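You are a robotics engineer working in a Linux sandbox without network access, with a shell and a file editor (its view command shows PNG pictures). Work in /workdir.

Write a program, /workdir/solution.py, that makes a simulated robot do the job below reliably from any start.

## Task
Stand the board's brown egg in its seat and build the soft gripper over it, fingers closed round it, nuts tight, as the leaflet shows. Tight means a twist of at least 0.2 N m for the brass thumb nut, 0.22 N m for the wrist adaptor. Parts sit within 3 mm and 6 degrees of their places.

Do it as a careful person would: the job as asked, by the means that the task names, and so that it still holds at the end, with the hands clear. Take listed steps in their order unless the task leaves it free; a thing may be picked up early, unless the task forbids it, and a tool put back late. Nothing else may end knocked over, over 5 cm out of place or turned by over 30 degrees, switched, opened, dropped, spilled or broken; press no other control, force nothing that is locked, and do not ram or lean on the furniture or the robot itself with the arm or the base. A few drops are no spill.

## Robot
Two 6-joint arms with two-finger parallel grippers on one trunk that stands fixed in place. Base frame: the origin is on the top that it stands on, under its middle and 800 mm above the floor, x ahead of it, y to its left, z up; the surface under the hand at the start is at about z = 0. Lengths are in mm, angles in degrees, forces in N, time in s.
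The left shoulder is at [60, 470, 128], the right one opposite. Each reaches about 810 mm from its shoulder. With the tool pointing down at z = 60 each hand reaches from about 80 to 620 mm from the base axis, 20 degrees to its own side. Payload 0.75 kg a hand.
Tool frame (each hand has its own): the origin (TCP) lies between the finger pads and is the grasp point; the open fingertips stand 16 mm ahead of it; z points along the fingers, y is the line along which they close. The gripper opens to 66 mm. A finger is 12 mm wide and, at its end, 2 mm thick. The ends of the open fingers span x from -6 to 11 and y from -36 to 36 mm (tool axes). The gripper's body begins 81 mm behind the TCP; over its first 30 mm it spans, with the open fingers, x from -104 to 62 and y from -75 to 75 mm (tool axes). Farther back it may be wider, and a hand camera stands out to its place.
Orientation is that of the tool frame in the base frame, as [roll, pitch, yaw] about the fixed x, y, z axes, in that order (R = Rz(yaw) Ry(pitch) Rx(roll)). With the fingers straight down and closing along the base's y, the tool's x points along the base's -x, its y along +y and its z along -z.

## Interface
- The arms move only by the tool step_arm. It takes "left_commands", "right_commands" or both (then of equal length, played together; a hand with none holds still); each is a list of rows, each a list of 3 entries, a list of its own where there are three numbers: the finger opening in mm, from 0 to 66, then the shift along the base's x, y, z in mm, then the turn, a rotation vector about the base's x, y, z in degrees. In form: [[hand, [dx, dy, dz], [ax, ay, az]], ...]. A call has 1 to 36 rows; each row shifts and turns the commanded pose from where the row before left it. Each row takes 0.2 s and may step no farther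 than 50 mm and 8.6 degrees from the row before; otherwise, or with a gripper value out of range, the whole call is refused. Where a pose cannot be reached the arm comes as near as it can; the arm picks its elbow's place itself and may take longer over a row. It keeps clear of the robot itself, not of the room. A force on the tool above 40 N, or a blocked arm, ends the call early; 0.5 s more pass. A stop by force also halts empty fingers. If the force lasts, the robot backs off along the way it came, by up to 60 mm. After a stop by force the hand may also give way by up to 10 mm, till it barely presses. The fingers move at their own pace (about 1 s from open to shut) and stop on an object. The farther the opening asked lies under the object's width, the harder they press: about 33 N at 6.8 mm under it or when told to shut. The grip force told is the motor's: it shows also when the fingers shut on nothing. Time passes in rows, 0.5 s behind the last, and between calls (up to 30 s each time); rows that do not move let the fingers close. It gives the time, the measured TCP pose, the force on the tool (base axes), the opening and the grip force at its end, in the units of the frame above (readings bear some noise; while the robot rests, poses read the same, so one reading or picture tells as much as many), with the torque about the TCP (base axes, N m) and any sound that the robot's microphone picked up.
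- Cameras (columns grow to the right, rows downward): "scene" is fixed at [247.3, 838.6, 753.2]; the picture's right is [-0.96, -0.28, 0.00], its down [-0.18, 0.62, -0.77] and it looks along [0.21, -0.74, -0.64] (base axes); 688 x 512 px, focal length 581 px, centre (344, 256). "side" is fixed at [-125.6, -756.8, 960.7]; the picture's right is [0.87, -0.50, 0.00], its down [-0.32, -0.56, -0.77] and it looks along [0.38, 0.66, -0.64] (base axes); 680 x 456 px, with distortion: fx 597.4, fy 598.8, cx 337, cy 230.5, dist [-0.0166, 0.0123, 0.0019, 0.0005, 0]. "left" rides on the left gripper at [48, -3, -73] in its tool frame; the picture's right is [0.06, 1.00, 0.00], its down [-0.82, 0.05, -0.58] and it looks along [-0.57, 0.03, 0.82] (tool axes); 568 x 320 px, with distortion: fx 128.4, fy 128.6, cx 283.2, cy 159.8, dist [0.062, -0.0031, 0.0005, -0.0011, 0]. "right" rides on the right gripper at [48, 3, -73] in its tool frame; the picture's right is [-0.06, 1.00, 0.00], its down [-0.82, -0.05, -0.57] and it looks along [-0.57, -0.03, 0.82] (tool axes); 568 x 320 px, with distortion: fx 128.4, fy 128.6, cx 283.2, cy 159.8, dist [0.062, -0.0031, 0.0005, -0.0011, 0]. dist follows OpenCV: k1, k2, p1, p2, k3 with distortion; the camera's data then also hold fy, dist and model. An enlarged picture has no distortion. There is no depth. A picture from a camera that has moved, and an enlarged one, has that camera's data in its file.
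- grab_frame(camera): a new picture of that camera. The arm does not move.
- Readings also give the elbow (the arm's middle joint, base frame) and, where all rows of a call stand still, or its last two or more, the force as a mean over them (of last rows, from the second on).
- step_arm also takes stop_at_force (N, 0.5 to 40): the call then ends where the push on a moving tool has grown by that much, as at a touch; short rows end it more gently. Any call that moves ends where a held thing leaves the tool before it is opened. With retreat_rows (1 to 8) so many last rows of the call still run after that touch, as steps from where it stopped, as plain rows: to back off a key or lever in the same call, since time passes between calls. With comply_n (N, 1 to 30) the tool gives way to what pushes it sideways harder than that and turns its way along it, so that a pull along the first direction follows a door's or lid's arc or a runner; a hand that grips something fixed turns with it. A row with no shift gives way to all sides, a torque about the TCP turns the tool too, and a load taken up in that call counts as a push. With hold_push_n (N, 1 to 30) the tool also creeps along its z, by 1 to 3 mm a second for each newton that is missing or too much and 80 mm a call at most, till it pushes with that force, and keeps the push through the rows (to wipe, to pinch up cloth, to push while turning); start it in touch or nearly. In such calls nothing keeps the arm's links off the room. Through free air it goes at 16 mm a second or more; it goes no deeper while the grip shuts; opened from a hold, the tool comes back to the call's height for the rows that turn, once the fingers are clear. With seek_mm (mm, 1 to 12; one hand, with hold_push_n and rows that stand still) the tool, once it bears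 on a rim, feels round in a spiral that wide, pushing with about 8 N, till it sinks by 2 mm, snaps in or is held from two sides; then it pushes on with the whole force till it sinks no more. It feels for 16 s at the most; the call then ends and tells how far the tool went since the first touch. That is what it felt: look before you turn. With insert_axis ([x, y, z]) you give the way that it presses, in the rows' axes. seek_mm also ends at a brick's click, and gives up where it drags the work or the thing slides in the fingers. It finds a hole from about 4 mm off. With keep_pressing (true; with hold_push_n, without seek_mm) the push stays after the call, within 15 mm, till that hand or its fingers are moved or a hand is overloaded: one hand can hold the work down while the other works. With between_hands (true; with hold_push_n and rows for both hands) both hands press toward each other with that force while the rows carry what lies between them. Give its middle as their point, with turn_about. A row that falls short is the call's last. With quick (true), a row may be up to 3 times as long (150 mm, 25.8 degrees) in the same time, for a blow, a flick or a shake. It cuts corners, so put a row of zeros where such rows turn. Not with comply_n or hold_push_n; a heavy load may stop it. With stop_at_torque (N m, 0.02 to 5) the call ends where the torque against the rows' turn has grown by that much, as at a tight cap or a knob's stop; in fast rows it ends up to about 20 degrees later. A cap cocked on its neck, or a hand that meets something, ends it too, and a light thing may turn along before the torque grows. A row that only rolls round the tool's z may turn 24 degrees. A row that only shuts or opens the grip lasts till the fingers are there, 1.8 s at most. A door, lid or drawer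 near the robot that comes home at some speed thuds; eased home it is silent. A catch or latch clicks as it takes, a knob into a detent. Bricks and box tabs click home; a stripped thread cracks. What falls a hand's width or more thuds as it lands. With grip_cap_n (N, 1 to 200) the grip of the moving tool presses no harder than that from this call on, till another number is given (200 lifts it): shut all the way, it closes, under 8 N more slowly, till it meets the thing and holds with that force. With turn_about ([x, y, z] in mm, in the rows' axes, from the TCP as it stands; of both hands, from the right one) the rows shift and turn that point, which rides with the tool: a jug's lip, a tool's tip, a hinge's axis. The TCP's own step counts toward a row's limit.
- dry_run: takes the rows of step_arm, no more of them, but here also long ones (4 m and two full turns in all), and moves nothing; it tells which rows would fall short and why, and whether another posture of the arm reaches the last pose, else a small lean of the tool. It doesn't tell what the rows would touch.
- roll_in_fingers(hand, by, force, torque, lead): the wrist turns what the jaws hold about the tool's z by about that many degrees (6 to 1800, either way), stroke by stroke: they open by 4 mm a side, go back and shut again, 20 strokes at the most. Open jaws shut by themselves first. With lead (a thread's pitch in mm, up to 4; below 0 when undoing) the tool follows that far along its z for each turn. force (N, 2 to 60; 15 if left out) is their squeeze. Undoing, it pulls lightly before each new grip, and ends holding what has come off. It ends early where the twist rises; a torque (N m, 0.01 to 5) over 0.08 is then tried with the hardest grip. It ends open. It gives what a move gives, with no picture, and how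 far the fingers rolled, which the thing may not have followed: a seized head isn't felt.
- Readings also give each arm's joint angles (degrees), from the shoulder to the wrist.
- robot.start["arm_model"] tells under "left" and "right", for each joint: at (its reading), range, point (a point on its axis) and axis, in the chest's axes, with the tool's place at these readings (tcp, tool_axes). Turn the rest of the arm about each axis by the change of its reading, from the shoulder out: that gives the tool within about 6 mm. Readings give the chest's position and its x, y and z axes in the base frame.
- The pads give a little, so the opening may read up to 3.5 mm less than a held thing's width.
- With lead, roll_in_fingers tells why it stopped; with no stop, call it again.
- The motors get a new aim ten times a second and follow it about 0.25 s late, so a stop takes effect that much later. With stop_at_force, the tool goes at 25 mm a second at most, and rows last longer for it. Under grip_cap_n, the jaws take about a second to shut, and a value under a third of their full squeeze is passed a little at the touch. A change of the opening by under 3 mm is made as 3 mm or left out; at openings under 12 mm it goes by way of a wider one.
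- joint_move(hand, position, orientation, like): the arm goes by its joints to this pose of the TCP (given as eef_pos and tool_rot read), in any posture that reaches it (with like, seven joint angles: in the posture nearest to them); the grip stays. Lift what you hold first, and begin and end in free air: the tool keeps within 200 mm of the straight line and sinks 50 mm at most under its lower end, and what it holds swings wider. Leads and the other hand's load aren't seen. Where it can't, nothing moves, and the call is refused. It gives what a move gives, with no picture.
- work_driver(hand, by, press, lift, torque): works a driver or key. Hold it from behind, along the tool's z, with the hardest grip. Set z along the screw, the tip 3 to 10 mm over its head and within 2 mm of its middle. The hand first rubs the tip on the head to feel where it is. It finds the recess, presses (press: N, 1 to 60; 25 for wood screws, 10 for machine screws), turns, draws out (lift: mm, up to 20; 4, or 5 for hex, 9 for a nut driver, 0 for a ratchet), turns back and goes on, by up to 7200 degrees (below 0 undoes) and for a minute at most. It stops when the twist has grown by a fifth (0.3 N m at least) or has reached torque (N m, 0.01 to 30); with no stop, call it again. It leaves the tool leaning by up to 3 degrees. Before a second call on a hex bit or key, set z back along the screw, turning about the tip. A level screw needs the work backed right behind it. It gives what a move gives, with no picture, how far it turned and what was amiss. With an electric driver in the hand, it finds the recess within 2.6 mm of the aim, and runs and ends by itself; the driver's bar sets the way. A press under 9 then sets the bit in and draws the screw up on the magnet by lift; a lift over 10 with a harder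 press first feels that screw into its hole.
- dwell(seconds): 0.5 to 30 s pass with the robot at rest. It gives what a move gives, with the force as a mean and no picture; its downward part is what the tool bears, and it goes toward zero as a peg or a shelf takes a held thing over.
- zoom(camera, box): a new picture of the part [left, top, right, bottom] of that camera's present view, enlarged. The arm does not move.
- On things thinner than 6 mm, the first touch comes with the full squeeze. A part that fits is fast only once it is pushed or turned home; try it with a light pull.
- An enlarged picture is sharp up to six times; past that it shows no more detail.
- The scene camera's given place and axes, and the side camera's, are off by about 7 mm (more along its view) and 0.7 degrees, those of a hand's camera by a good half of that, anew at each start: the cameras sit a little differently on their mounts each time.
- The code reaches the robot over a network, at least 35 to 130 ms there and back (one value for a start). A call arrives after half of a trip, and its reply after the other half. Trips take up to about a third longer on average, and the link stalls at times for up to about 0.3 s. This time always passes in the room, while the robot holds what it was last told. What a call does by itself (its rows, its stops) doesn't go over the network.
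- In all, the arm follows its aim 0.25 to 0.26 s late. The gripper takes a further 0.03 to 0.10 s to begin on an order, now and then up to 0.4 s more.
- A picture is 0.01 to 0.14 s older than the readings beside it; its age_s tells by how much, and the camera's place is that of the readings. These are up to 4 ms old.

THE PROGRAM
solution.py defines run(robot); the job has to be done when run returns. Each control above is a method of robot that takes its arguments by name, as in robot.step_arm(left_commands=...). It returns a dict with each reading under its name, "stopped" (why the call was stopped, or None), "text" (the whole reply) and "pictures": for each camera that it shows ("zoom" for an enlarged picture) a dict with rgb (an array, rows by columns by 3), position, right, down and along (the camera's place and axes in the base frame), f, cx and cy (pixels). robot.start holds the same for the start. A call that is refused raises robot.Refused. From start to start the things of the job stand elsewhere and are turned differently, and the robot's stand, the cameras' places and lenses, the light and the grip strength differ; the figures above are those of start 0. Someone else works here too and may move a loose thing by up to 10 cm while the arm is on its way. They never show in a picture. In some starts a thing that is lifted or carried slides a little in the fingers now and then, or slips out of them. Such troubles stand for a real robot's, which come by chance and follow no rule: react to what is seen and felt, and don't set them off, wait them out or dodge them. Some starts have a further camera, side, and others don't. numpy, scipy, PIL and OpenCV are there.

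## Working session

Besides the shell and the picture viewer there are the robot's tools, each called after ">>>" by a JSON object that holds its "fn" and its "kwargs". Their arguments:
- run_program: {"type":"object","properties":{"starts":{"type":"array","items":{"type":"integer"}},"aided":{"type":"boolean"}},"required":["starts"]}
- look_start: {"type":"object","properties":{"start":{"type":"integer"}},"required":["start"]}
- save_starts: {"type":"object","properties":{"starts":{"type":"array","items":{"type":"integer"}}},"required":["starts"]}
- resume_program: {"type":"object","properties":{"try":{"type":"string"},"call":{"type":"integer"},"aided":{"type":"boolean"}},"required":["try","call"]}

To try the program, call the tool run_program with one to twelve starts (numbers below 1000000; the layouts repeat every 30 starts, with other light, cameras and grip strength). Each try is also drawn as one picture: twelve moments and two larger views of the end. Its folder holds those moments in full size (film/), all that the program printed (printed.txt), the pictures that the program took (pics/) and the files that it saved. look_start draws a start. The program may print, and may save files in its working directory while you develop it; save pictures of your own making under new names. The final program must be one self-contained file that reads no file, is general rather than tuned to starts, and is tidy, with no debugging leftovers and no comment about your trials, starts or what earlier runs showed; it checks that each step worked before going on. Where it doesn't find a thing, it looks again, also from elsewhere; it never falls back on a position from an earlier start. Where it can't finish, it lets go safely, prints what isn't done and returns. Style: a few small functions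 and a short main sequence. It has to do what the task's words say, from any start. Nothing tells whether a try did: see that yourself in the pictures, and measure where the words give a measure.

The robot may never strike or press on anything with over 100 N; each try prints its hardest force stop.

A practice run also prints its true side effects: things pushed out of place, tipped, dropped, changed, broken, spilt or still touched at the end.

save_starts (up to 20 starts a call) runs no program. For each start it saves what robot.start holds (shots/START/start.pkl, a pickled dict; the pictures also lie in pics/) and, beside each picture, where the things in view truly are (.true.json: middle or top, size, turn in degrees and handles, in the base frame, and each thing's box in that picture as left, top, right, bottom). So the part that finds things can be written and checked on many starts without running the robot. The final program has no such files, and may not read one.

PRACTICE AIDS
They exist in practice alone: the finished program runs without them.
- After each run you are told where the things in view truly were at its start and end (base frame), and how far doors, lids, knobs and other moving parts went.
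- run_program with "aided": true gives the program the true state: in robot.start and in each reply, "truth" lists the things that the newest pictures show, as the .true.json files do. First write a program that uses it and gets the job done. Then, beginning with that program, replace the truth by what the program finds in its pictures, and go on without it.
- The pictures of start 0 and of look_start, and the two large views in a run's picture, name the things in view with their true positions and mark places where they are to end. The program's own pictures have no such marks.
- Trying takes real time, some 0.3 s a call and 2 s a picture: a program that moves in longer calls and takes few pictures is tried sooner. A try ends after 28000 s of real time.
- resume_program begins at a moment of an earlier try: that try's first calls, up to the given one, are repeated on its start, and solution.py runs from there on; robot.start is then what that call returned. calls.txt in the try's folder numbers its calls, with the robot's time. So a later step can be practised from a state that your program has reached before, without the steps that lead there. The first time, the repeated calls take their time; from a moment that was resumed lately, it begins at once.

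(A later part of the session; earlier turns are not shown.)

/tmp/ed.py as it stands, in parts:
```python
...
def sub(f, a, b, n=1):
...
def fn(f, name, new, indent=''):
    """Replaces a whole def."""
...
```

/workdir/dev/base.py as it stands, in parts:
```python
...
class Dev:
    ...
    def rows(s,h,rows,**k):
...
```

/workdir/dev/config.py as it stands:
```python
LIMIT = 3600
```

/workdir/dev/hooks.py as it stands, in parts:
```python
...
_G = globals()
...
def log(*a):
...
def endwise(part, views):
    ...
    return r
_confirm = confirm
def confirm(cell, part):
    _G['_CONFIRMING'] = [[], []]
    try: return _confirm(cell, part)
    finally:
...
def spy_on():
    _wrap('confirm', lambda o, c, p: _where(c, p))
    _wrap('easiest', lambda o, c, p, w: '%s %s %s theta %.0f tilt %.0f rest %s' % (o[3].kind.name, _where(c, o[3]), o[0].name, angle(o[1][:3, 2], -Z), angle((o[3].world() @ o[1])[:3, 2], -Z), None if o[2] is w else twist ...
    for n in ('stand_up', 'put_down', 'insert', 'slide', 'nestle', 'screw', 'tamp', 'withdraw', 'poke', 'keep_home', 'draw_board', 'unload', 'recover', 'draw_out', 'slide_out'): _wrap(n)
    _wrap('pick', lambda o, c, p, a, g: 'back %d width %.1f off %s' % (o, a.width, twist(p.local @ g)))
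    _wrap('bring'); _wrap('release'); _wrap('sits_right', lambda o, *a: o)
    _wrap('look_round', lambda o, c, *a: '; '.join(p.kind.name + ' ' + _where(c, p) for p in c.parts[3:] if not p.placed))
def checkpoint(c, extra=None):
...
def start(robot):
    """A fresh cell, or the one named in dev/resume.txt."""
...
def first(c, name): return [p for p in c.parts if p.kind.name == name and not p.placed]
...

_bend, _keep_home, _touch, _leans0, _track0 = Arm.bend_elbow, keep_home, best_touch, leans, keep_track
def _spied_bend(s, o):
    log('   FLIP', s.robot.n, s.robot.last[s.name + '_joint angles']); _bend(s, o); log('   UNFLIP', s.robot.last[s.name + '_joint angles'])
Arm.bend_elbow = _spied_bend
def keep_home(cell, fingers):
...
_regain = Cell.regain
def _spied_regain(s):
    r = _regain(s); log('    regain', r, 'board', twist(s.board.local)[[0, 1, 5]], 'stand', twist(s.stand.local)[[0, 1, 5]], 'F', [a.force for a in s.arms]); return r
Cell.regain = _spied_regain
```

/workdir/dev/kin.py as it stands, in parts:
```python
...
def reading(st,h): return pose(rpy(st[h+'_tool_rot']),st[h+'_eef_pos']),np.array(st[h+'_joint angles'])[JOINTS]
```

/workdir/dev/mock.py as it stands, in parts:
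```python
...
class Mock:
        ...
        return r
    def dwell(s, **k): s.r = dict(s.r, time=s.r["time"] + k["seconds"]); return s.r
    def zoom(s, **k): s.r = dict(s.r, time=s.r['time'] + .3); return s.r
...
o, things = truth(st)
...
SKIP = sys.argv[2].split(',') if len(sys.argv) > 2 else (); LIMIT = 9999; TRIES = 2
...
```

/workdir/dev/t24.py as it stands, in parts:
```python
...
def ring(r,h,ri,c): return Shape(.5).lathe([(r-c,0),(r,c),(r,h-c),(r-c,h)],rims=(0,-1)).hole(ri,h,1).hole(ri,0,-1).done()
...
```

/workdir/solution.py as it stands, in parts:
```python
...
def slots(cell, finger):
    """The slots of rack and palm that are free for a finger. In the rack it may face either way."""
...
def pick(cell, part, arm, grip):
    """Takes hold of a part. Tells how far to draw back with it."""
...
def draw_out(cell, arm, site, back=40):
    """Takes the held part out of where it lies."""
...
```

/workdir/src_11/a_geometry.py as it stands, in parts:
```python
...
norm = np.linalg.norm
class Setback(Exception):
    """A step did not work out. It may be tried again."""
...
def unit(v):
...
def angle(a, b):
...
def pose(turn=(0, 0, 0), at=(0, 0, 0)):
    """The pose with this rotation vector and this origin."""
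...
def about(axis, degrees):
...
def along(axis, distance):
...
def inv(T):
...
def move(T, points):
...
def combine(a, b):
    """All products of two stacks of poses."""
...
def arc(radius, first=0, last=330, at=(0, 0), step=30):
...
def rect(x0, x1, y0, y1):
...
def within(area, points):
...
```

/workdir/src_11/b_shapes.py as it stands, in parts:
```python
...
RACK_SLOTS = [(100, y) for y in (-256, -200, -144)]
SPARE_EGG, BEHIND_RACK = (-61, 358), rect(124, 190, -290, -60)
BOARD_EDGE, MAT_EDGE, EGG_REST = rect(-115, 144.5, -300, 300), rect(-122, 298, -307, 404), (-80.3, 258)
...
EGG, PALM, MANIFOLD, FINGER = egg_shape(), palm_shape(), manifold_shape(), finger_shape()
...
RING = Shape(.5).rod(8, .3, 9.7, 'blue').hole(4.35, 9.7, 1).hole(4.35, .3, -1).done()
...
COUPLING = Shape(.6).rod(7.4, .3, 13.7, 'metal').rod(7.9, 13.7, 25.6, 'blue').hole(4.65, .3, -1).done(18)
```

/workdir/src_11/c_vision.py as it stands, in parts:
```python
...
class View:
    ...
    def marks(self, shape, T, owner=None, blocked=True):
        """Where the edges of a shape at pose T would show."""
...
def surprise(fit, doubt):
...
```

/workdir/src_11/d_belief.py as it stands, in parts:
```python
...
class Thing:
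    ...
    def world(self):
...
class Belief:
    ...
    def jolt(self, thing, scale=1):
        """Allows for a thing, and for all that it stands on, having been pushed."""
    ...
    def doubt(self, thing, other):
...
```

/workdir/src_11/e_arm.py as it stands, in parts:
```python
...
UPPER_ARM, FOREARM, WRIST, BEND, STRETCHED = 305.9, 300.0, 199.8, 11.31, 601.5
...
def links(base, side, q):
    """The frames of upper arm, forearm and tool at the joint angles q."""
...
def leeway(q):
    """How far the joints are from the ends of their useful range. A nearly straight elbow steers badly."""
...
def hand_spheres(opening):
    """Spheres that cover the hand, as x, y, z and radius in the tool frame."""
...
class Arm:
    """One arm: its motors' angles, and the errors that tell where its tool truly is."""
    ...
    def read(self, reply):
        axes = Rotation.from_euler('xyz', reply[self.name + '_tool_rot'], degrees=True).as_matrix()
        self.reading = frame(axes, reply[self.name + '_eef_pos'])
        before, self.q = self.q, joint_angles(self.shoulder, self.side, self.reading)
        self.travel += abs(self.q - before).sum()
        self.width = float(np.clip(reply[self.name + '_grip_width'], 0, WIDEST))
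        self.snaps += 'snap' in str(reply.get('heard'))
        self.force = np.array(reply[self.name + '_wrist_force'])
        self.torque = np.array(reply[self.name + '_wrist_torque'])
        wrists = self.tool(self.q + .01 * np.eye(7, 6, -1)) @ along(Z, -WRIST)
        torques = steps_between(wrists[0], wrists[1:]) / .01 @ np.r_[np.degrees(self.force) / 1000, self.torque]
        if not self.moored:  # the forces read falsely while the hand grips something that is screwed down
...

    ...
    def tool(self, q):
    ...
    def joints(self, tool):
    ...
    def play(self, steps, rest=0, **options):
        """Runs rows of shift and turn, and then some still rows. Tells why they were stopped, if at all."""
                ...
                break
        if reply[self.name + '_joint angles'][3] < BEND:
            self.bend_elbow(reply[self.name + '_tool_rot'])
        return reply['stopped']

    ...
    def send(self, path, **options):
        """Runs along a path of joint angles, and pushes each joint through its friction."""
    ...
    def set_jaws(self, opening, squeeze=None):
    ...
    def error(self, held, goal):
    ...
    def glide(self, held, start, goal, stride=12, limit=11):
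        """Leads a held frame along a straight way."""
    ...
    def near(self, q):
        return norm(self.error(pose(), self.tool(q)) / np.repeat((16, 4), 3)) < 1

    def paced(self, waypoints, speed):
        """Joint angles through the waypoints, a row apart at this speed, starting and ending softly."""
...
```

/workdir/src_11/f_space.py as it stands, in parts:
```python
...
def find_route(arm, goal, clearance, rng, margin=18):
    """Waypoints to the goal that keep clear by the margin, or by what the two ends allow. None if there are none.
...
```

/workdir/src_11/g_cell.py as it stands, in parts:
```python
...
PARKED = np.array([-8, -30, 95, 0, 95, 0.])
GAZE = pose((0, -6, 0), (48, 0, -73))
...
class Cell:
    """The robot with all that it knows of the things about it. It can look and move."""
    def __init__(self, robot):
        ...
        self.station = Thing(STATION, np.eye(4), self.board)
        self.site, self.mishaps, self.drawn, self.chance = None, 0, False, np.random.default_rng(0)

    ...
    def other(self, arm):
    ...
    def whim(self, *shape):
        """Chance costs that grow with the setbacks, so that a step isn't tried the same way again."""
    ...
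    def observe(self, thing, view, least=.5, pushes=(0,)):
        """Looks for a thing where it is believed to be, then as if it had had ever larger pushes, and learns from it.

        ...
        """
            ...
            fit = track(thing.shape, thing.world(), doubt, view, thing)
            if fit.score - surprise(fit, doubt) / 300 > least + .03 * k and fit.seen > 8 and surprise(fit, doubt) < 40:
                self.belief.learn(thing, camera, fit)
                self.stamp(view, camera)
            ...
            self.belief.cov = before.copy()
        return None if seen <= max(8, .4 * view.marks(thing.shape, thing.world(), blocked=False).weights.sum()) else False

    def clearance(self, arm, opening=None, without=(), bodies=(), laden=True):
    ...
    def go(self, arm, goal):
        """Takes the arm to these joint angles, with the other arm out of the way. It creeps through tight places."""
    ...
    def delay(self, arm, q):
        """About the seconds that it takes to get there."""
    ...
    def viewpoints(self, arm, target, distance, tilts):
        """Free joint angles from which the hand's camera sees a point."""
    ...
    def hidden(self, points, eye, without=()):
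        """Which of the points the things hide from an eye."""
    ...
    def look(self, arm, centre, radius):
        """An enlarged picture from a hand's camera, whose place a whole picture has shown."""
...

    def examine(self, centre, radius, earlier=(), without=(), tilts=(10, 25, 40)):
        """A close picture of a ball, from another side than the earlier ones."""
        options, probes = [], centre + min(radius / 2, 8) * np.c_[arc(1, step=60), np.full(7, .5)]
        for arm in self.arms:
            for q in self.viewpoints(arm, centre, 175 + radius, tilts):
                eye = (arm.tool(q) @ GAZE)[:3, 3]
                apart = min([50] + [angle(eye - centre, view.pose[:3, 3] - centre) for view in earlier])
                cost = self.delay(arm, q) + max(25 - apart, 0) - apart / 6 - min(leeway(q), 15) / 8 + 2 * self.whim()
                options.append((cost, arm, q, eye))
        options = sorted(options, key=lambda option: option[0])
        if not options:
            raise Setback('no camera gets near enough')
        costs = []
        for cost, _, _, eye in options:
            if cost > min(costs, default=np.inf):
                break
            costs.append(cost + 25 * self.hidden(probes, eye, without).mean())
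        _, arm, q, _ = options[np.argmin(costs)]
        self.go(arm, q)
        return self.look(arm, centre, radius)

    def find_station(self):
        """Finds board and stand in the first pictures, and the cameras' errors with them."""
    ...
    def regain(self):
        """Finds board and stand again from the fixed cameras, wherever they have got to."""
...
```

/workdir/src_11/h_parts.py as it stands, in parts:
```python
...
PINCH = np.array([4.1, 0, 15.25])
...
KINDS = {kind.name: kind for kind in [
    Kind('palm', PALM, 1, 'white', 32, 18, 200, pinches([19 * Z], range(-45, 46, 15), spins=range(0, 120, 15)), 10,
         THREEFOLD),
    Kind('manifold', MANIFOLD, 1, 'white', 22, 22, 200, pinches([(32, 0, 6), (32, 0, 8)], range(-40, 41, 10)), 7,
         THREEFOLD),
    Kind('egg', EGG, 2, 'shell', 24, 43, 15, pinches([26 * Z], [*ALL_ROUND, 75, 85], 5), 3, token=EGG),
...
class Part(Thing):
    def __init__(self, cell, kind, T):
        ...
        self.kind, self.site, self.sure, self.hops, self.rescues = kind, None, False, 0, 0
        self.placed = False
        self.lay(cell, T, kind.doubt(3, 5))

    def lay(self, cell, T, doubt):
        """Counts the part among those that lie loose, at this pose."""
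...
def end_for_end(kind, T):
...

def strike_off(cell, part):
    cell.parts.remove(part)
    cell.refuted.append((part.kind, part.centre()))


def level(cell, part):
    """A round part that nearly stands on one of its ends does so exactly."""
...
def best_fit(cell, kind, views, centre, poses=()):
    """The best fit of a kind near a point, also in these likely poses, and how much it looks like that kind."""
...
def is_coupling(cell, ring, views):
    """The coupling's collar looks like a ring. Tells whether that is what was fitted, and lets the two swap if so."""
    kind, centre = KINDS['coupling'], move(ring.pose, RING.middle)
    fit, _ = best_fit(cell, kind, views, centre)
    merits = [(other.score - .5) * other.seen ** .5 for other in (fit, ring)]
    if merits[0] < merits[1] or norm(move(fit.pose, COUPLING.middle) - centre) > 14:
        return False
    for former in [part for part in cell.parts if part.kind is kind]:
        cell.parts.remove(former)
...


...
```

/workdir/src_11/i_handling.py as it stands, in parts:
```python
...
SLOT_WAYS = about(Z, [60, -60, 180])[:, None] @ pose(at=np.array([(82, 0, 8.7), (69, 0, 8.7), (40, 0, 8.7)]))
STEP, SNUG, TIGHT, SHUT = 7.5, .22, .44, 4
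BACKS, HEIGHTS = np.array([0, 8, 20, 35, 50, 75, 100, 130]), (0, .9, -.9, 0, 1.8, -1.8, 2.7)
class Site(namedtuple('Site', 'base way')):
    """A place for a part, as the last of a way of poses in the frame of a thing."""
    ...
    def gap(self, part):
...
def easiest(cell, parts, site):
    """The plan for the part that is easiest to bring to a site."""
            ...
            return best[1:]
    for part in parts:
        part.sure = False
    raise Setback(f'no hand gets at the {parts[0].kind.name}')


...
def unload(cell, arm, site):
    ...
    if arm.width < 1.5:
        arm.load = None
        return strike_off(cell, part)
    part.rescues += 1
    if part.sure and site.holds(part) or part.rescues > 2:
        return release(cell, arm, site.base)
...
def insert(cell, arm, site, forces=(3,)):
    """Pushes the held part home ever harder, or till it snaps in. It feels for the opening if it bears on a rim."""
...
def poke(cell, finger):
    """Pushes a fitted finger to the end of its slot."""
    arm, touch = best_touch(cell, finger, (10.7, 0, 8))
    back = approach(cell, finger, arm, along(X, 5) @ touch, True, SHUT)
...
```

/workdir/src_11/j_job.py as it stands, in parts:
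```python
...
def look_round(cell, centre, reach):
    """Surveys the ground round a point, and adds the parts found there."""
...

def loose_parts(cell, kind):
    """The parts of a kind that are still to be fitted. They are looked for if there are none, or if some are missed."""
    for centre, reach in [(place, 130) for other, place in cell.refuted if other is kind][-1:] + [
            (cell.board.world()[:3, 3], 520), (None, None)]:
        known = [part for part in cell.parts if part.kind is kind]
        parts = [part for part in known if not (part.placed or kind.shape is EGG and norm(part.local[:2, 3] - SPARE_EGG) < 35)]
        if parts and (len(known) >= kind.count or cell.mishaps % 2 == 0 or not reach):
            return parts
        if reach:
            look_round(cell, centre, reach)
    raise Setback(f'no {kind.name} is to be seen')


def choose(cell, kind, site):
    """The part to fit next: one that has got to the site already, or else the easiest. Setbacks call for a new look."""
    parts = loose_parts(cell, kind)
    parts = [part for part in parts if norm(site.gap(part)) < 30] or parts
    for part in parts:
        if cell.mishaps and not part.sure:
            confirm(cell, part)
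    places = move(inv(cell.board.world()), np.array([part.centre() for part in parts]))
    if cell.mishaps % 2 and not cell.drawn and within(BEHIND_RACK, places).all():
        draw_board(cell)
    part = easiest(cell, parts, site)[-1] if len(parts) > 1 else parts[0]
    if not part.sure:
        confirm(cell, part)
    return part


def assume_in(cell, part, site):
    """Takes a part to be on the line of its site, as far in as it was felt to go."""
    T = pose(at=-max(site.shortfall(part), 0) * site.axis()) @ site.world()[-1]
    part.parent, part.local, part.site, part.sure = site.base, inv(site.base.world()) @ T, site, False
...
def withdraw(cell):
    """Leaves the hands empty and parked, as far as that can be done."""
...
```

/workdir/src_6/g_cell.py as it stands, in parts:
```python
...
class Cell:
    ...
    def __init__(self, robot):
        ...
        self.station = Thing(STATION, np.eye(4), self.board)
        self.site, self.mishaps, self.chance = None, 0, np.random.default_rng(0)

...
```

```bash
cd /workdir; cat > /tmp/e1.py <<'EOF'
exec(open('/tmp/ed.py').read())
# 1 elbow
sub('e_arm', """        self.snaps += 'snap' in str(reply.get('heard'))
""", """        self.snaps += 'snap' in str(reply.get('heard'))
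        self.flipped = reply[self.name + '_joint angles'][3] < BEND
""")
sub('e_arm', """        if reply[self.name + '_joint angles'][3] < BEND:
            self.bend_elbow(reply[self.name + '_tool_rot'])
""", "")
fn('e_arm', 'bend_elbow', '''
    def jump(self, q):
        """Goes to these joint angles by the joints, not by rows. It aims higher, since the arm sags."""
        goal = pose(at=10 * Z) @ links(self.shoulder, self.side, q)[2]
        orientation = Rotation.from_matrix(goal[:3, :3]).as_euler('xyz', degrees=True)
        self.read(self.robot.joint_move(hand=self.name, position=goal[:3, 3].tolist(), orientation=orientation.tolist(),
                                        like=np.insert(q, 2, 0).tolist()))
''', '    ')
sub('e_arm', "return norm(self.error(pose(), self.tool(q)) / np.repeat((16, 4), 3)) < 1", "return not self.flipped and norm(self.error(pose(), self.tool(q)) / np.repeat((16, 4), 3)) < 1")
fn('g_cell', 'travel', '''
    def bend_elbow(self, arm, space):
        """Draws a stretched arm in by the roomiest short way. Rows might leave its elbow on the wrong side."""
        goals = arm.joints(pose(at=self.chance.uniform((-90, -90, 0), (90, 90, 50), (400, 3))) @ arm.world())
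        goals = goals[np.argsort(-np.minimum(goals[:, 2], 56) - 3 * np.minimum(leeway(goals), 3))[:30]]
        rooms = space(np.linspace(arm.q, goals, 8)[1:])[..., 0]
        arm.jump(goals[np.argmax(rooms.min(0) + rooms.mean(0))])

    def travel(self, arm, goal, space):
        """Takes the arm swiftly round all obstacles to these joint angles. Tells whether it got there."""
        for _ in range(3):
            if arm.q[2] < 25 and not arm.near(goal):
                self.bend_elbow(arm, space)
            route = None if arm.near(goal) else find_route(arm, goal, space, self.chance)
            if route is not None and arm.send(arm.paced(route, 200), rest=1):
                raise Setback(f'the {arm.name} arm met something')
        return arm.near(goal)
''', '    ')
# 2 observe
sub('g_cell', """            if fit.score - surprise(fit, doubt) / 300 > least + .03 * k and fit.seen > 8 and surprise(fit, doubt) < 40:
""", """            odd = surprise(fit, doubt)
            if fit.score - odd / 300 > least + .03 * k and odd < 40 and fit.seen > max(8, seen / 2):
""")
sub('g_cell', """        return None if seen <= max(8, .4 * view.marks(thing.shape, thing.world(), blocked=False).weights.sum()) else False
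""", """        whole = view.marks(thing.shape, thing.world(), blocked=False).weights.sum()
        return None if seen <= max(8, .4 * whole) else False
""")
# 4 examine
fn('g_cell', 'examine', '''
    def examine(self, centre, radius, earlier=(), without=(), tilts=(10, 25, 40)):
        """A close picture of a ball, from another side than the earlier ones. A far one has to do if need be."""
        options, probes = [], centre + min(radius / 2, 8) * np.c_[arc(1, step=60), np.full(7, .5)]
        for arm, distance in product(self.arms, (175, 255, 335)):
            for q in self.viewpoints(arm, centre, distance + radius, tilts):
                eye = (arm.tool(q) @ GAZE)[:3, 3]
                apart = min([50] + [angle(eye - centre, view.pose[:3, 3] - centre) for view in earlier])
                cost = distance / 7 + max(25 - apart, 0) - apart / 6 - min(leeway(q), 15) / 8 + 2 * self.whim()
                options.append((cost + self.delay(arm, q), arm, q, eye))
        options = sorted(options, key=lambda option: option[0])
        if not options:
            raise Setback('no camera gets near enough')
        costs = []
        for cost, _, _, eye in options:
            if cost > min(costs, default=np.inf):
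                break
            costs.append(cost + 25 * self.hidden(probes, eye, without).mean())
        _, arm, q, _ = options[np.argmin(costs)]
        self.go(arm, q)
        return self.look(arm, centre, radius)
''', '    ')
sub('g_cell', "self.site, self.mishaps, self.drawn, self.chance = None, 0, False, np.random.default_rng(0)", "self.site, self.mishaps, self.chance = None, 0, np.random.default_rng(0)")
# 3 recognise
sub('h_parts', "        self.placed = False\n", "        self.placed = self.blocked = False\n")
sub('h_parts', '''def strike_off(cell, part):
    cell.parts.remove(part)
    cell.refuted.append((part.kind, part.centre()))


''', '')
sub('h_parts', """    fit, _ = best_fit(cell, kind, views, centre)
    merits = [(other.score - .5) * other.seen ** .5 for other in (fit, ring)]
    if merits[0] < merits[1] or norm(move(fit.pose, COUPLING.middle) - centre) > 14:
        return False
""", """    fit, likeness = best_fit(cell, kind, views, centre)
    better = (fit.score - .5) * fit.seen ** .5 > (ring.score - .5) * ring.seen ** .5
    if not better or fit.score < .62 or likeness < .3 or norm(move(fit.pose, COUPLING.middle) - centre) > 14:
        return False
""")
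fn('h_parts', 'confirm', '''
def recognise(cell, part, least=.52):
    """Looks at a loose part closely from two sides, or more if its ends look alike. Tells whether it is there."""
    kind, T, centre, views = part.kind, part.world(), part.centre(), []
    for _ in range(2):
        views.append(cell.examine(centre, kind.size + 18, views, [part]))
    cell.parts.remove(part)
    fit, likeness = best_fit(cell, kind, views, centre, np.array([T, end_for_end(kind, T)]))
    if kind.shape is RING and (is_coupling(cell, fit, views) or fit.score < .64) or fit.score < least or likeness < .3:
        return False
    part.lay(cell, fit.pose, kind.doubt(1.5, 2.5))
    while len(views) < 5 and abs(endwise(part, views)) < 8:
        views.append(cell.examine(centre, kind.size + 18, views, [part]))
    if endwise(part, views) < 0:
        part.local = end_for_end(kind, part.local)
    cell.observe(part, views[-1])
    level(cell, part)
    part.sure = True
    return True


def confirm(cell, part):
    """Makes sure of a loose part. If it isn't there, that place is noted."""
    if not recognise(cell, part):
        cell.refuted.append((part.kind, part.centre()))
        raise Setback(f'the {part.kind.name} is not where it was seen')
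''')
sub('i_handling', """        arm.load = None
        return strike_off(cell, part)
""", """        arm.load = None
        cell.refuted.append((part.kind, part.centre()))
        return cell.parts.remove(part)
""")
# 5 board
sub('b_shapes', "SPARE_EGG, BEHIND_RACK = (-61, 358), rect(124, 190, -290, -60)", "SPARE_EGG, BEHIND_RACK = (-61, 358), rect(124, 230, -300, 0)")
sub('i_handling', """    for part in parts:
        part.sure = False
    raise Setback(f'no hand gets""", """    for part in parts:
        part.sure, part.blocked = False, True
    raise Setback(f'no hand gets""")
fn('i_handling', 'best_touch', '''
def best_touch(cell, thing, spot):
    """The arm, and the pose of its nearly shut hand in a thing's frame, to push on a spot along that spot's -x."""
    ways = combine(about(Z, range(-50, 51, 25)), about(Y, range(-150, -89, 15)))
    touches, tips = combine(ways, about(Z, [0, 90, 180, 270])) @ pose(at=-PINCH), hand_spheres(SHUT)[:, :3]
    touches = along(X, -move(touches, tips[tips[:, 2] > 10])[..., 0].min(1)) @ touches
    ready = thing.world() @ spot @ along(X, 5) @ touches
    costs = np.array([reach(cell, arm, thing, thing.world(), ready, SHUT)[1] for arm in cell.arms])
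    if np.isinf(costs.min()):
        raise Setback('no fingertip gets there')
    side, k = divmod(np.argmin(costs + touches[:, 0, 2] + cell.whim(len(touches))), len(touches))
    return cell.arms[side], spot @ touches[k]
''')
sub('i_handling', "best_touch(cell, finger, (10.7, 0, 8))", "best_touch(cell, finger, pose(at=(10.7, 0, 8)))")
fn('i_handling', 'draw_board', '''
def drawn(cell):
    """How much nearer the rack's end of the board has come."""
    return RACK_BACK[0, 3] - (inv(cell.mat.world()) @ cell.board.world() @ RACK_BACK)[0, 3]


def shift_board(cell, spot, goal):
    """Pushes on a spot of the rack till that end of the board is drawn so much nearer than it was at first."""
    board, way = cell.board, spot[0, 0]
    arm, touch = best_touch(cell, board, spot)
    arm.set_jaws(SHUT)
    cell.go(arm, arm.joints(board.world() @ along(X, 10 * way) @ touch))
    for more in (True, True, True, False):
        left = way * (goal - drawn(cell))
        if left > 0 or not more:
            shift = -min(left + 8, 18) if more else 12
            arm.glide(inv(touch), arm.world() @ inv(touch), board.world() @ along(X, way * shift), 4, 20)
            cell.belief.jolt(board, 20)
            cell.regain()
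    for part in cell.parts:
        part.sure &= part.parent is not cell.mat


def make_room(cell, parts):
    """The board is drawn nearer for parts behind the rack, and pushed back for others. It may also hide a part."""
    behind = [within(BEHIND_RACK, move(inv(cell.mat.world()), part.centre())) for part in parts]
    for part in parts:
        part.blocked = False
    if drawn(cell) < 22 and all(behind):
        shift_board(cell, RACK_BACK, 42)
    elif drawn(cell) > 22 and not any(behind):
        shift_board(cell, RACK_FRONT, 6)
''')
sub('i_handling', "STEP, SNUG, TIGHT, SHUT =", "RACK_BACK, RACK_FRONT = pose(at=(126, -255, 105)), pose(180 * Z, (120, -256, 117))\nSTEP, SNUG, TIGHT, SHUT =")
fn('j_job', 'loose_parts', '''
def loose_parts(cell, kind):
    """The parts of a kind that are still to be fitted. They are looked for if none are known, or if some are missed."""
    lost = [(place, 130) for other, place in cell.refuted if other is kind]
    for centre, reach in lost[-1:] + [(cell.board.world()[:3, 3], 520), (None, None)]:
        known = [part for part in cell.parts if part.kind is kind]
        spare = [part for part in known if kind.shape is EGG and norm(part.local[:2, 3] - SPARE_EGG) < 35]
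        parts = [part for part in known if not part.placed and part not in spare]
        if not reach or parts and (len(known) >= kind.count or cell.mishaps % 2 == 0):
            return parts
        look_round(cell, centre, reach)


def look_in(cell, kind, site):
    """A part that is missed may be in its site."""
    known = [part for part in cell.parts if part.kind is kind]
    if len(known) < kind.count and all(norm(site.gap(part)) > 30 for part in known):
        recognise(cell, Part(cell, kind, site.world()[-1]), .62)
''')
fn('j_job', 'choose', '''
def choose(cell, kind, site):
    """The part to fit next: one that has got to the site already, or else the easiest. Setbacks call for a new look."""
    if cell.mishaps:
        look_in(cell, kind, site)
    parts = loose_parts(cell, kind)
    parts = [part for part in parts if norm(site.gap(part)) < 30] or parts
    if any(part.blocked for part in parts) or cell.mishaps > 2 and cell.mishaps % 2:
        make_room(cell, parts)
    if not parts:
        raise Setback(f'no {kind.name} is to be seen')
    for part in parts:
        if cell.mishaps and not part.sure:
            confirm(cell, part)
    part = easiest(cell, parts, site)[-1] if len(parts) > 1 else parts[0]
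    if not part.sure:
        confirm(cell, part)
    return part
''')
EOF
python3 /tmp/e1.py; sed -n 1,30p src/a_geometry.py; grep -n 'def within' -A6 src/*.py;  grep -n 'def along' -A6 src/*.py; grep -n 'strike_off\|draw_board\|\.drawn' src/*.py dev/hooks.py dev/mock.py; cat build.py
```

```text
"""Builds the soft gripper on its trial stand, round the board's egg.

Every thing is a small model of edges and convex solids. The models are fitted to the edges in the camera
pictures, and one Kalman filter keeps the places of the things together with the errors of arms and cameras.
Lengths are in mm, angles in degrees, and poses are 4 x 4 matrices, often stacked.
"""
from collections import namedtuple
from contextlib import suppress
from functools import lru_cache, partial
from itertools import islice, product

import cv2
import numpy as np
from scipy.sparse.csgraph import dijkstra
from scipy.spatial import ConvexHull
from scipy.spatial.transform import Rotation

cv2.setNumThreads(1)
X, Y, Z = np.eye(3)
norm = np.linalg.norm


class Setback(Exception):
    """A step did not work out. It may be tried again."""


# ---------------------------------------------------------------------------------------------- geometry

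def unit(v):
    return v / np.maximum(norm(v, axis=-1, keepdims=True), 1e-12)
src/a_geometry.py:132:def within(area, points):
src/a_geometry.py-133-    return ((points[..., :2] > area[0]) & (points[..., :2] < area[2])).all(-1)
src/a_geometry.py-134-
src/a_geometry.py-135-
src/a_geometry.py:53:def along(axis, distance):
src/a_geometry.py-54-    return frame(np.eye(3), np.multiply.outer(distance, axis))
src/a_geometry.py-55-
src/a_geometry.py-56-
src/a_geometry.py-57-def inv(T):
src/a_geometry.py-58-    axes = T[..., :3, :3].swapaxes(-1, -2)
src/a_geometry.py-59-    return frame(axes, -(axes @ T[..., :3, 3:])[..., 0])
dev/hooks.py:136:    for n in ('stand_up', 'put_down', 'insert', 'slide', 'nestle', 'screw', 'tamp', 'withdraw', 'poke', 'keep_home', 'draw_board', 'unload', 'recover', 'draw_out', 'slide_out'): _wrap(n)
import glob,sys,os
here=os.path.dirname(os.path.abspath(__file__))
code=''.join(open(f).read() for f in sorted(glob.glob(here+'/src/[a-z]_*.py'))).rstrip()+'\n'
open(here+'/dev/sol.py','w').write(code)
if len(sys.argv)>1:
    extra=''.join('\n\n'+open(here+'/dev/'+f).read() for f in sys.argv[1:] if f!='final')
    open(here+'/solution.py','w').write(code+extra)
```

```bash
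cd /workdir; python3 - <<'EOF'
s=open('dev/hooks.py').read()
s=s.replace("""_confirm = confirm
def confirm(cell, part):
    _G['_CONFIRMING'] = [[], []]
    try: return _confirm(cell, part)""","""_confirm = recognise
def recognise(cell, part, *a):
    _G['_CONFIRMING'] = [[], []]
    try: return _confirm(cell, part, *a)""")
s=s.replace("'draw_board', 'unload'","'shift_board', 'look_in', 'unload'")
s=s.replace("_bend, _keep_home, _touch, _leans0, _track0 = Arm.bend_elbow,","_bend, _keep_home, _touch, _leans0, _track0 = Cell.bend_elbow,")
s=s.replace("""def _spied_bend(s, o):
    log('   FLIP', s.robot.n, s.robot.last[s.name + '_joint angles']); _bend(s, o); log('   UNFLIP', s.robot.last[s.name + '_joint angles'])
Arm.bend_elbow = _spied_bend""","""def _spied_bend(c, s, o):
    T = s.world(); log('   FLIP', s.robot.n, s.flipped, s.q); _bend(c, s, o); log('   UNFLIP', s.robot.last[s.name + '_joint angles'], 'moved', (s.world() - T)[:3, 3], 'room', o(s.q), s.robot.last.get('stopped'))
Cell.bend_elbow = _spied_bend""")
s=s.replace("r = _regain(s); log('    regain', r,","r = _regain(s); log('    regain', r, 'drawn %.0f' % drawn(s),")
open('dev/hooks.py','w').write(s)
s=open('dev/mock.py').read()
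s=s.replace("""    def dwell(s""","""    def joint_move(s, hand, position, orientation, like):
        s.cmd.pop(hand, None); s.r = dict(s.r, time=s.r['time'] + 2); s.r[hand + '_eef_pos'] = np.array(position) - 10 * Z; s.r[hand + '_tool_rot'] = orientation; return s.r
    def dwell(s""")
s=s.replace("""def confirm(cell, part):
    views = []""","""def recognise(cell, part, least=0):
    if least: cell.parts.remove(part); return False
    views = []""").replace("""    part.sure = True
SKIP""","""    part.sure = True; return True
SKIP""")
open('dev/mock.py','w').write(s)
EOF
cat > dev/r_test.py <<'EOF'
VERBOSE = 1; SKIP = (); LIMIT = 9999
def run(robot):
    c, _ = start(robot)
    for arm, q in ((c.arms[1], [10, 45, 45, 20, 90, 30.]), (c.arms[0], [55, 45, 40, 0, 100, 0.])):
        try:
            c.go(arm, np.array(q))
            out = unit(move(arm.reading, -WRIST * Z) - arm.shoulder[:3, 3])
            arm.play(np.r_[out * 40, 0, 0, 0][None], rest=2); last = c.robot.last
            like = list(last[arm.name + '_joint angles']); like[3] = 2; like[1] += 6; like[5] += 6
            arm.read(c.robot.joint_move(hand=arm.name, position=(arm.reading[:3, 3] + 8 * Z).tolist(), orientation=list(last[arm.name + '_tool_rot']), like=like))
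            log('forced', c.robot.last[arm.name + '_joint angles'], arm.flipped)
            c.go(arm, PARKED); log('parked', c.robot.last[arm.name + '_joint angles'])
        except Exception:
            import traceback; log('CRASH', traceback.format_exc())
    try:
        log('drawn', drawn(c)); make_room(c, []); log('drawn', drawn(c)); checkpoint(c)
        for f in c.parts[:1]: c.parts.remove(f)
        c.mishaps = 1; site = Site(c.stand, along(Z, [25, 12]))
        for p in [p for p in c.parts if p.kind.name == 'seat']: c.parts.remove(p)
        look_in(c, KINDS['seat'], site); log([p.kind.name for p in c.parts])
    except Exception:
        import traceback; log('CRASH', traceback.format_exc())
    withdraw(c)
EOF
python3 build.py hooks.py r_job.py; cd dev; export OMP_NUM_THREADS=1; (timeout 400 python3 mock.py 3 >/tmp/m3.out 2>&1 &); timeout 400 python3 mock.py 12 2>&1 | tail -5; sleep 5; cat /tmp/m3.out | tail; grep -c '^FIT' /tmp/mock{3,12}/log.txt; grep 'PRINT\|CRASH\|FAILED\|FLIP' /tmp/mock{3,12}/log.txt | head
```

```text
/tmp/mock3/log.txt:15
/tmp/mock12/log.txt:15
/tmp/mock12/log.txt:   FLIP 459 False [ 43.8  40.9  23.5  12.4 103.2 -41.5]
/tmp/mock12/log.txt:   UNFLIP [52.8, 23.1, 0.0, 52.1, 0.1, 106.1, 52.4] moved [-63.1  31.   13.5] room [25. 25.] None
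```

```bash
cd /workdir; python3 - <<'EOF'
s=open('dev/r_test.py').read()
a=s.index("        for f in c.parts[:1]"); b=s.index("    except Exception:\n        import traceback; log('CRASH', traceback.format_exc())\n    withdraw")
s=s[:a]+"""        f = c.parts[0]; site = slots(c, f)[0]; arm, grip, _, _ = easiest(c, [f], site)
        draw_out(c, arm, Site(c.stand, along(Z, [25, 12])), pick(c, f, arm, grip)); c.go(arm, PARKED); arm.set_jaws(60); arm.load = None; c.parts.remove(f)
        make_room(c, []); log('drawn', drawn(c)); checkpoint(c)
        c.mishaps = 1; site = Site(c.stand, along(Z, [25, 12]))
        for p in [p for p in c.parts if p.kind.name == 'seat']: c.parts.remove(p)
        look_in(c, KINDS['seat'], site); log([p.kind.name for p in c.parts])
"""+s[b:]
open('dev/r_test.py','w').write(s)
EOF
python3 build.py hooks.py r_test.py; python3 -c "exec(open('solution.py').read())"
```

```text
(no output)
```

>>> {"fn": "run_program", "kwargs": {"starts": [255,244], "aided": true}}

```text
start 255: the program ran to its end; ended at 241 s after 186 calls; force stops 0; side effects: none; picture: runs/060_start255/film.png
truly, at the start (base frame, mm): egg seat middle [351.0, 318.0, 37.0], turned -107.0 degrees; test egg middle [280.0, 308.0, 53.0], turned -90.0 degrees; gripper palm middle [506.0, 285.0, 52.0], turned -83.0 degrees; bellows finger middle [457.0, -94.0, 109.0], turned 0.0 degrees; seal ring middle [414.0, -213.0, 28.0], turned 114.0 degrees; bellows finger middle [457.0, -150.0, 109.0], turned 0.0 degrees; seal ring middle [225.0, 110.0, 5.0], turned -50.0 degrees; bellows finger middle [457.0, -206.0, 109.0], turned 0.0 degrees; seal ring middle [514.0, -79.0, 21.0], turned -16.0 degrees; air manifold middle [240.0, -190.0, 27.0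], turned 80.0 degrees; brass thumb nut middle [207.0, 226.0, 8.0], turned 111.0 degrees; brass thumb nut middle [325.0, 197.0, 30.0], turned 63.0 degrees; brass thumb nut middle [515.0, -24.0, 25.0], turned -58.0 degrees; wrist adaptor middle [248.0, 31.0, 45.0], turned -85.0 degrees; inlet coupling middle [522.0, 182.0, 21.0], turned 27.0 degrees; trial stand middle [376.0, 50.0, 110.0], turned -90.0 degrees
truly, at the end (base frame, mm): egg seat middle [350.0, 307.0, 37.0], turned -106.0 degrees; test egg middle [280.0, 296.0, 52.0], turned -89.0 degrees; gripper palm middle [506.0, 276.0, 52.0], turned -82.0 degrees; bellows finger middle [462.0, -103.0, 109.0], turned 1.0 degrees; seal ring middle [421.0, -223.0, 28.0], turned 115.0 degrees; bellows finger middle [463.0, -159.0, 109.0], turned 1.0 degrees; seal ring middle [225.0, 110.0, 5.0], turned -50.0 degrees; bellows finger middle [343.0, -535.0, 19.0], turned -43.0 degrees; seal ring middle [518.0, -80.0, 19.0], turned -22.0 degrees; air manifold middle [176.0, -173.0, 6.0], turned 85.0 degrees; brass thumb nut middle [207.0, 226.0, 8.0], turned 111.0 degrees; brass thumb nut middle [326.0, 186.0, 30.0], turned 64.0 degrees; brass thumb nut middle [517.0, -24.0, 26.0], turned -59.0 degrees; wrist adaptor middle [252.0, 19.0, 45.0], turned -84.0 degrees; inlet coupling middle [522.0, 182.0, 21.0], turned 26.0 degrees; left soft finger tip middle [305.0, -704.0, 108.0], turned to -0.0 degrees (shut 0.0, open 40.0)
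truly, parts that move: left soft finger tip turns from 0 (shut) to 40 (open) degrees: -0 at the start, -0 to -0 on the way, -0 at the end; left soft finger upper link turns from 0 (shut) to 40 (open) degrees: -0.1 at the start, -0.1 to -0.1 on the way, -0.1 at the end

start 244: the program ran to its end; ended at 243 s after 182 calls; force stops 0; side effects: none; picture: runs/060_start244/film.png
truly, at the start (base frame, mm): egg seat middle [251.0, 183.0, 37.0], turned 78.0 degrees; test egg middle [330.0, 198.0, 51.0], turned -125.0 degrees; gripper palm middle [460.0, 186.0, 52.0], turned 0.0 degrees; bellows finger middle [457.0, -144.0, 109.0], turned 0.0 degrees; seal ring middle [514.0, -86.0, 22.0], turned 28.0 degrees; bellows finger middle [457.0, -200.0, 109.0], turned 0.0 degrees; seal ring middle [514.0, -25.0, 23.0], turned -94.0 degrees; bellows finger middle [456.0, -256.0, 109.0], turned 0.0 degrees; seal ring middle [377.0, -260.0, 28.0], turned 83.0 degrees; air manifold middle [274.0, -157.0, 29.0], turned -176.0 degrees; brass thumb nut middle [251.0, 70.0, 30.0], turned -39.0 degrees; brass thumb nut middle [437.0, 309.0, 25.0], turned 21.0 degrees; brass thumb nut middle [345.0, 283.0, 30.0], turned 163.0 degrees; wrist adaptor middle [260.0, -237.0, 45.0], turned -97.0 degrees; inlet coupling middle [514.0, 70.0, 27.0], turned 26.0 degrees; trial stand middle [376.0, 0.0, 110.0], turned -90.0 degrees
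truly, at the end (base frame, mm): egg seat middle [238.0, 193.0, 37.0], turned 73.0 degrees; test egg middle [317.0, 201.0, 51.0], turned -130.0 degrees; gripper palm middle [446.0, 179.0, 52.0], turned -5.0 degrees; bellows finger middle [417.0, -150.0, 109.0], turned -5.0 degrees; seal ring middle [507.0, -86.0, 19.0], turned 27.0 degrees; bellows finger middle [412.0, -205.0, 109.0], turned -5.0 degrees; seal ring middle [507.0, -26.0, 19.0], turned -100.0 degrees; bellows finger middle [363.0, -552.0, 19.0], turned -22.0 degrees; seal ring middle [328.0, -259.0, 28.0], turned 79.0 degrees; air manifold middle [233.0, -148.0, 29.0], turned 179.0 degrees; brass thumb nut middle [229.0, 80.0, 30.0], turned -44.0 degrees; brass thumb nut middle [436.0, 309.0, 25.0], turned 21.0 degrees; brass thumb nut middle [339.0, 285.0, 30.0], turned 158.0 degrees; wrist adaptor middle [213.0, -227.0, 45.0], turned -101.0 degrees; inlet coupling middle [516.0, 59.0, 21.0], turned -45.0 degrees; small brown mushroom middle [325.0, 474.0, 21.0], turned -50.0 degrees
```

```bash
cd /workdir; for s in 255 244; do echo == $s; grep -v '   see \|identify\|endwise' runs/060_start$s/log.txt | cut -c1-250 | tail -50; done
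```

```text
== 255
look_round calls 2-36 t 64 cpu 48.3 palm [132.1 232.4   6.7] tilt 0; manifold [-131.  -238.1   -1.7] tilt 25; egg [-80.  257.6  28. ] tilt 176; egg [-61.4 357.3  17.6] tilt 88; seat [ -9.1 268.7  14.4] tilt 4; adaptor [-110.9  -19.2   17.4] tilt 2; c
CHECKPOINT 36 t 64 wall 117 cpu 60 {'step_arm': [14, 36, 50], 'grab_frame': [11, 9, 0], 'zoom': [11, 8, 0]}
forced [10.1, 61.3, 0.0, 14.6, 20.5, 105.1, 35.4] False
   FLIP 40 False [ 10.1  61.1  14.9  20.4 104.9  35.4]
   UNFLIP [10.4, 38.4, 0.0, 59.3, 19.9, 87.3, 29.6] moved [-60.7  -7.6  -6.4] room [25.   6.1] None
parked [-8.0, -30.2, 0.0, 93.6, 0.5, 95.7, -0.9]
    lead 49 left bearing [-2.1 -0.6  0.3  2.8  6.4] F [-8.9 14.1  4.5] q [ 54.4  44.6  39.2  -0.4 100.   -0.1]
forced [54.5, 57.3, 0.0, 14.5, -0.2, 114.1, -0.4] False
parked [-8.0, -30.2, 0.0, 93.6, -0.2, 95.5, -0.4]
drawn 2.392754840835707
    touch right [-0.32, 0.38, -0.87] x [0.56, -0.66, -0.5] 
    TRUTH touch 
    lead 72 right bearing [ 2.1  1.8  3.1  4.6  9.9 10.1  8.   8.2  8.8] F [20.3  2.3 -3.2] q [  21.2   36.1   57.7   26.5   97.8 -107.9]
    regain True drawn 21 board [351.5  50.6  -1.6] stand [ 12.3   3.9 -15.7] F [array([ 2.9, -0.1,  3.8]), array([20.3,  2.3, -3.2])]
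    lead 82 right bearing [11.1 10.3 10.   9.7] F [19.1  0.8 -2.1] q [  21.7   31.5   65.5   26.6   94.2 -108.2]
    regain True drawn 38 board [341.9  51.3  -3.2] stand [ 12.1   3.8 -15.7] F [array([ 2.9, -0.1,  3.8]), array([19.1,  0.8, -2.1])]
    lead 90 right bearing [10.6  6.6] F [17.9  0.9 -2.6] q [  22.    27.7   71.7   26.7   90.7 -108.3]
    regain True drawn 51 board [334.2  52.   -4.5] stand [ 12.    3.7 -15.7] F [array([ 2.9, -0.1,  3.8]), array([17.9,  0.9, -2.6])]
    regain True drawn 53 board [333.1  52.1  -4.7] stand [ 12.    3.7 -15.7] F [array([ 2.9, -0.1,  3.8]), array([-8.7, -3.8, -2. ])]
shift_board calls 58-107 t 164 cpu 8.4 
drawn 52.972158388610396
CHECKPOINT 107 t 164 wall 223 cpu 69 {'step_arm': [56, 99, 146], 'grab_frame': [29, 32, 0], 'zoom': [19, 15, 0], 'joint_move': [3, 3, 4]}
    holds 107 True short 0.0 misfit 0.0 mm 0.0 deg
easiest calls 107-107 t 164 cpu 0.6 finger [ 100. -256.  130.] tilt 0 right theta 20 tilt 20 rest None
    pinch 120-122 [-0.   0.9 -1.6  0.8  0.1 -0.3] w 13.9 q [ 29.6   9.2  92.8  15.2  69.6 -60.2]
pick finger calls 107-122 t 181 cpu 1.3 back 50 width 13.9 off [-0.1  0.  -1.7 -0.   0.8 -0.3]
draw_out calls 122-133 t 190 cpu 0.6 
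   SOUND 135 heard thud, thud
    touch right [0.5, -0.0, -0.87] x [-0.87, -0.0, -0.5] 
    TRUTH touch 
    lead 149 right bearing [0.5 2.8 8.3 8.4 7.3 9.2 8.9 9. ] F [-14.2  -2.9  -1. ] q [ 43.5   7.9 100.1 -29.   55.2  60.7]
    regain True drawn 25 board [348.4  46.5  -1.9] stand [ 12.    3.7 -15.7] F [array([ 2.9, -0.1,  3.8]), array([-14.2,  -2.9,  -1. ])]
    lead 160 right bearing [8.4 6.  5.3 8.9 3. ] F [-13.4  -4.5  -1.1] q [ 40.3  10.9  95.5 -27.3  54.5  54.7]
    regain True drawn -4 board [364.5  40.5   0.9] stand [ 12.    3.8 -15.7] F [array([ 2.9, -0.1,  3.8]), array([-13.4,  -4.5,  -1.1])]
    regain True drawn -5 board [365.2  40.3   1. ] stand [ 12.    3.8 -15.7] F [array([ 2.9, -0.1,  3.8]), array([ 0. ,  2.4, -0.9])]
shift_board calls 135-177 t 225 cpu 5.6 
drawn -5.041028658652351
CHECKPOINT 177 t 225 wall 306 cpu 78 {'step_arm': [102, 151, 208], 'grab_frame': [44, 48, 0], 'zoom': [28, 22, 0], 'joint_move': [3, 3, 4]}
look_in calls 177-185 t 236 cpu 1.1 
['finger', 'finger', 'palm', 'manifold', 'egg', 'egg', 'adaptor', 'coupling', 'nut', 'nut', 'nut', 'ring', 'ring', 'ring']
withdraw calls 185-186 t 241 cpu 0.0 
== 244
look_round calls 2-34 t 69 cpu 49.4 palm [ 99.7 173.1   6.7] tilt 0; manifold [ -84.8 -165.4    8.6] tilt 1; egg [-30.4 197.8  26. ] tilt 178; egg [-62.4 355.3  14.5] tilt 95; seat [-108.9  183.4   15.5] tilt 3; adaptor [ -99.2 -234.8   19.2] tilt 0;
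CHECKPOINT 34 t 69 wall 119 cpu 62 {'step_arm': [14, 39, 55], 'grab_frame': [10, 8, 0], 'zoom': [10, 8, 0]}
forced [9.7, 62.6, 0.0, 13.2, 21.0, 105.8, 35.5] False
   FLIP 37 False [  9.7  62.2  13.9  20.9 105.5  35.4]
   UNFLIP [1.6, 35.9, 0.0, 57.3, 20.4, 92.5, 23.3] moved [-56.5 -86.1  30.9] room [25. 25.] None
parked [-7.9, -30.1, 0.0, 95.4, -0.1, 95.2, 0.1]
forced [54.6, 58.2, 0.0, 14.7, 0.0, 113.8, -0.4] False
   FLIP 42 False [ 54.6  57.3  16.3  -0.  112.9  -0.4]
   UNFLIP [57.1, 28.8, 0.0, 63.3, 0.2, 96.1, 1.4] moved [-67.4  54.7  26.9] room [24.2 25. ] None
parked [-7.6, -30.5, 0.0, 94.2, -0.4, 95.3, -0.2]
drawn 2.1316282072803006e-13
    touch right [-0.32, 0.38, -0.87] x [0.56, -0.66, -0.5] 
    TRUTH touch 
    lead 57 right bearing [ 2.8  2.2  6.2 10.1 10.7 10.8  8.3  9. ] F [17.8 -1.1 -2.8] q [  13.1   34.3   61.2   31.2  102.1 -113.7]
    regain True drawn 20 board [353.9  -5.   -1.7] stand [-0.5  0.6 -0. ] F [array([ 2.7, -2.1,  3.7]), array([17.8, -1.1, -2.8])]
    lead 66 right bearing [ 9.7 11.1  8.9] F [16.6 -2.  -2.4] q [  13.6   29.8   68.4   31.7   98.8 -114. ]
    regain True drawn 37 board [344.4  -3.   -3.2] stand [-0.7  0.8 -0. ] F [array([ 2.7, -2.1,  3.7]), array([16.6, -2. , -2.4])]
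    lead 73 right bearing [5.] F [17.2 -1.8  0.8] q [  13.7   26.8   73.1   31.9   96.  -114.1]
    regain True drawn 47 board [338.9  -2.3  -4.1] stand [-0.7  0.8 -0. ] F [array([ 2.7, -2.1,  3.7]), array([17.2, -1.8,  0.8])]
    regain True drawn 48 board [338.3  -1.9  -4.2] stand [-0.7  0.8 -0. ] F [array([ 2.7, -2.1,  3.7]), array([-9.3, -0.5, -1.8])]
shift_board calls 44-91 t 154 cpu 6.2 
drawn 47.52876588670675
CHECKPOINT 91 t 154 wall 206 cpu 68 {'step_arm': [42, 89, 134], 'grab_frame': [27, 28, 0], 'zoom': [18, 15, 0], 'joint_move': [4, 3, 5]}
    holds 91 True short 0.0 misfit 0.0 mm 0.0 deg
easiest calls 91-91 t 154 cpu 0.7 finger [ 100. -256.  130.] tilt 0 right theta 20 tilt 20 rest None
    pinch 104-107 [-0.9  0.7 -1.   0.9 -0.7 -0.2] w 13.7 q [ 20.1   7.   95.7  21.8  73.5 -68.8]
pick finger calls 91-107 t 174 cpu 3.7 back 50 width 13.7 off [-0.  -0.2 -1.1 -0.7  0.9  0. ]
draw_out calls 107-118 t 183 cpu 0.7 
   SOUND 120 heard thud, thud
    touch right [0.5, -0.0, -0.87] x [-0.87, -0.0, -0.5] 
    TRUTH touch 
    lead 135 right bearing [-6.5  1.9  4.8  9.1  8.2  8.5  9.2  4.4 -3. ] F [-8.1 -2.6 -0.4] q [ 33.3   3.5 103.9 -20.6  54.5  51.9]
    regain True drawn 24 board [351.1  -6.6  -1.8] stand [-0.6  0.8 -0. ] F [array([ 2.7, -2.1,  3.7]), array([-8.1, -2.6, -0.4])]
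    regain True drawn 23 board [351.6  -6.9  -1.7] stand [-0.6  0.9 -0. ] F [array([ 2.7, -2.1,  3.7]), array([-5.3, -1.2,  1.8])]
    regain True drawn 23 board [351.4  -6.8  -1.8] stand [-0.7  0.9 -0. ] F [array([ 2.7, -2.1,  3.7]), array([-0.7, -2.1, -2.5])]
    lead 167 right bearing [-4.3  6.9  9.2  9.4  9.8 11.1 10.7 -1.1  6.1] F [14.3 -0.1  4.6] q [ 33.7   3.2 105.  -18.5  52.5  47.4]
    regain True drawn 50 board [336.1  -2.5  -4.3] stand [-0.7  1.  -0. ] F [array([ 2.7, -2.1,  3.7]), array([14.3, -0.1,  4.6])]
shift_board calls 120-173 t 224 cpu 6.8 
drawn 49.82548855492023
CHECKPOINT 173 t 224 wall 320 cpu 80 {'step_arm': [94, 156, 204], 'grab_frame': [46, 51, 0], 'zoom': [29, 25, 0], 'joint_move': [4, 3, 5]}
look_in calls 173-181 t 236 cpu 2.2 
['finger', 'finger', 'palm', 'manifold', 'egg', 'egg', 'adaptor', 'coupling', 'nut', 'nut', 'nut', 'ring', 'ring', 'ring']
withdraw calls 181-182 t 243 cpu 0.0 
```

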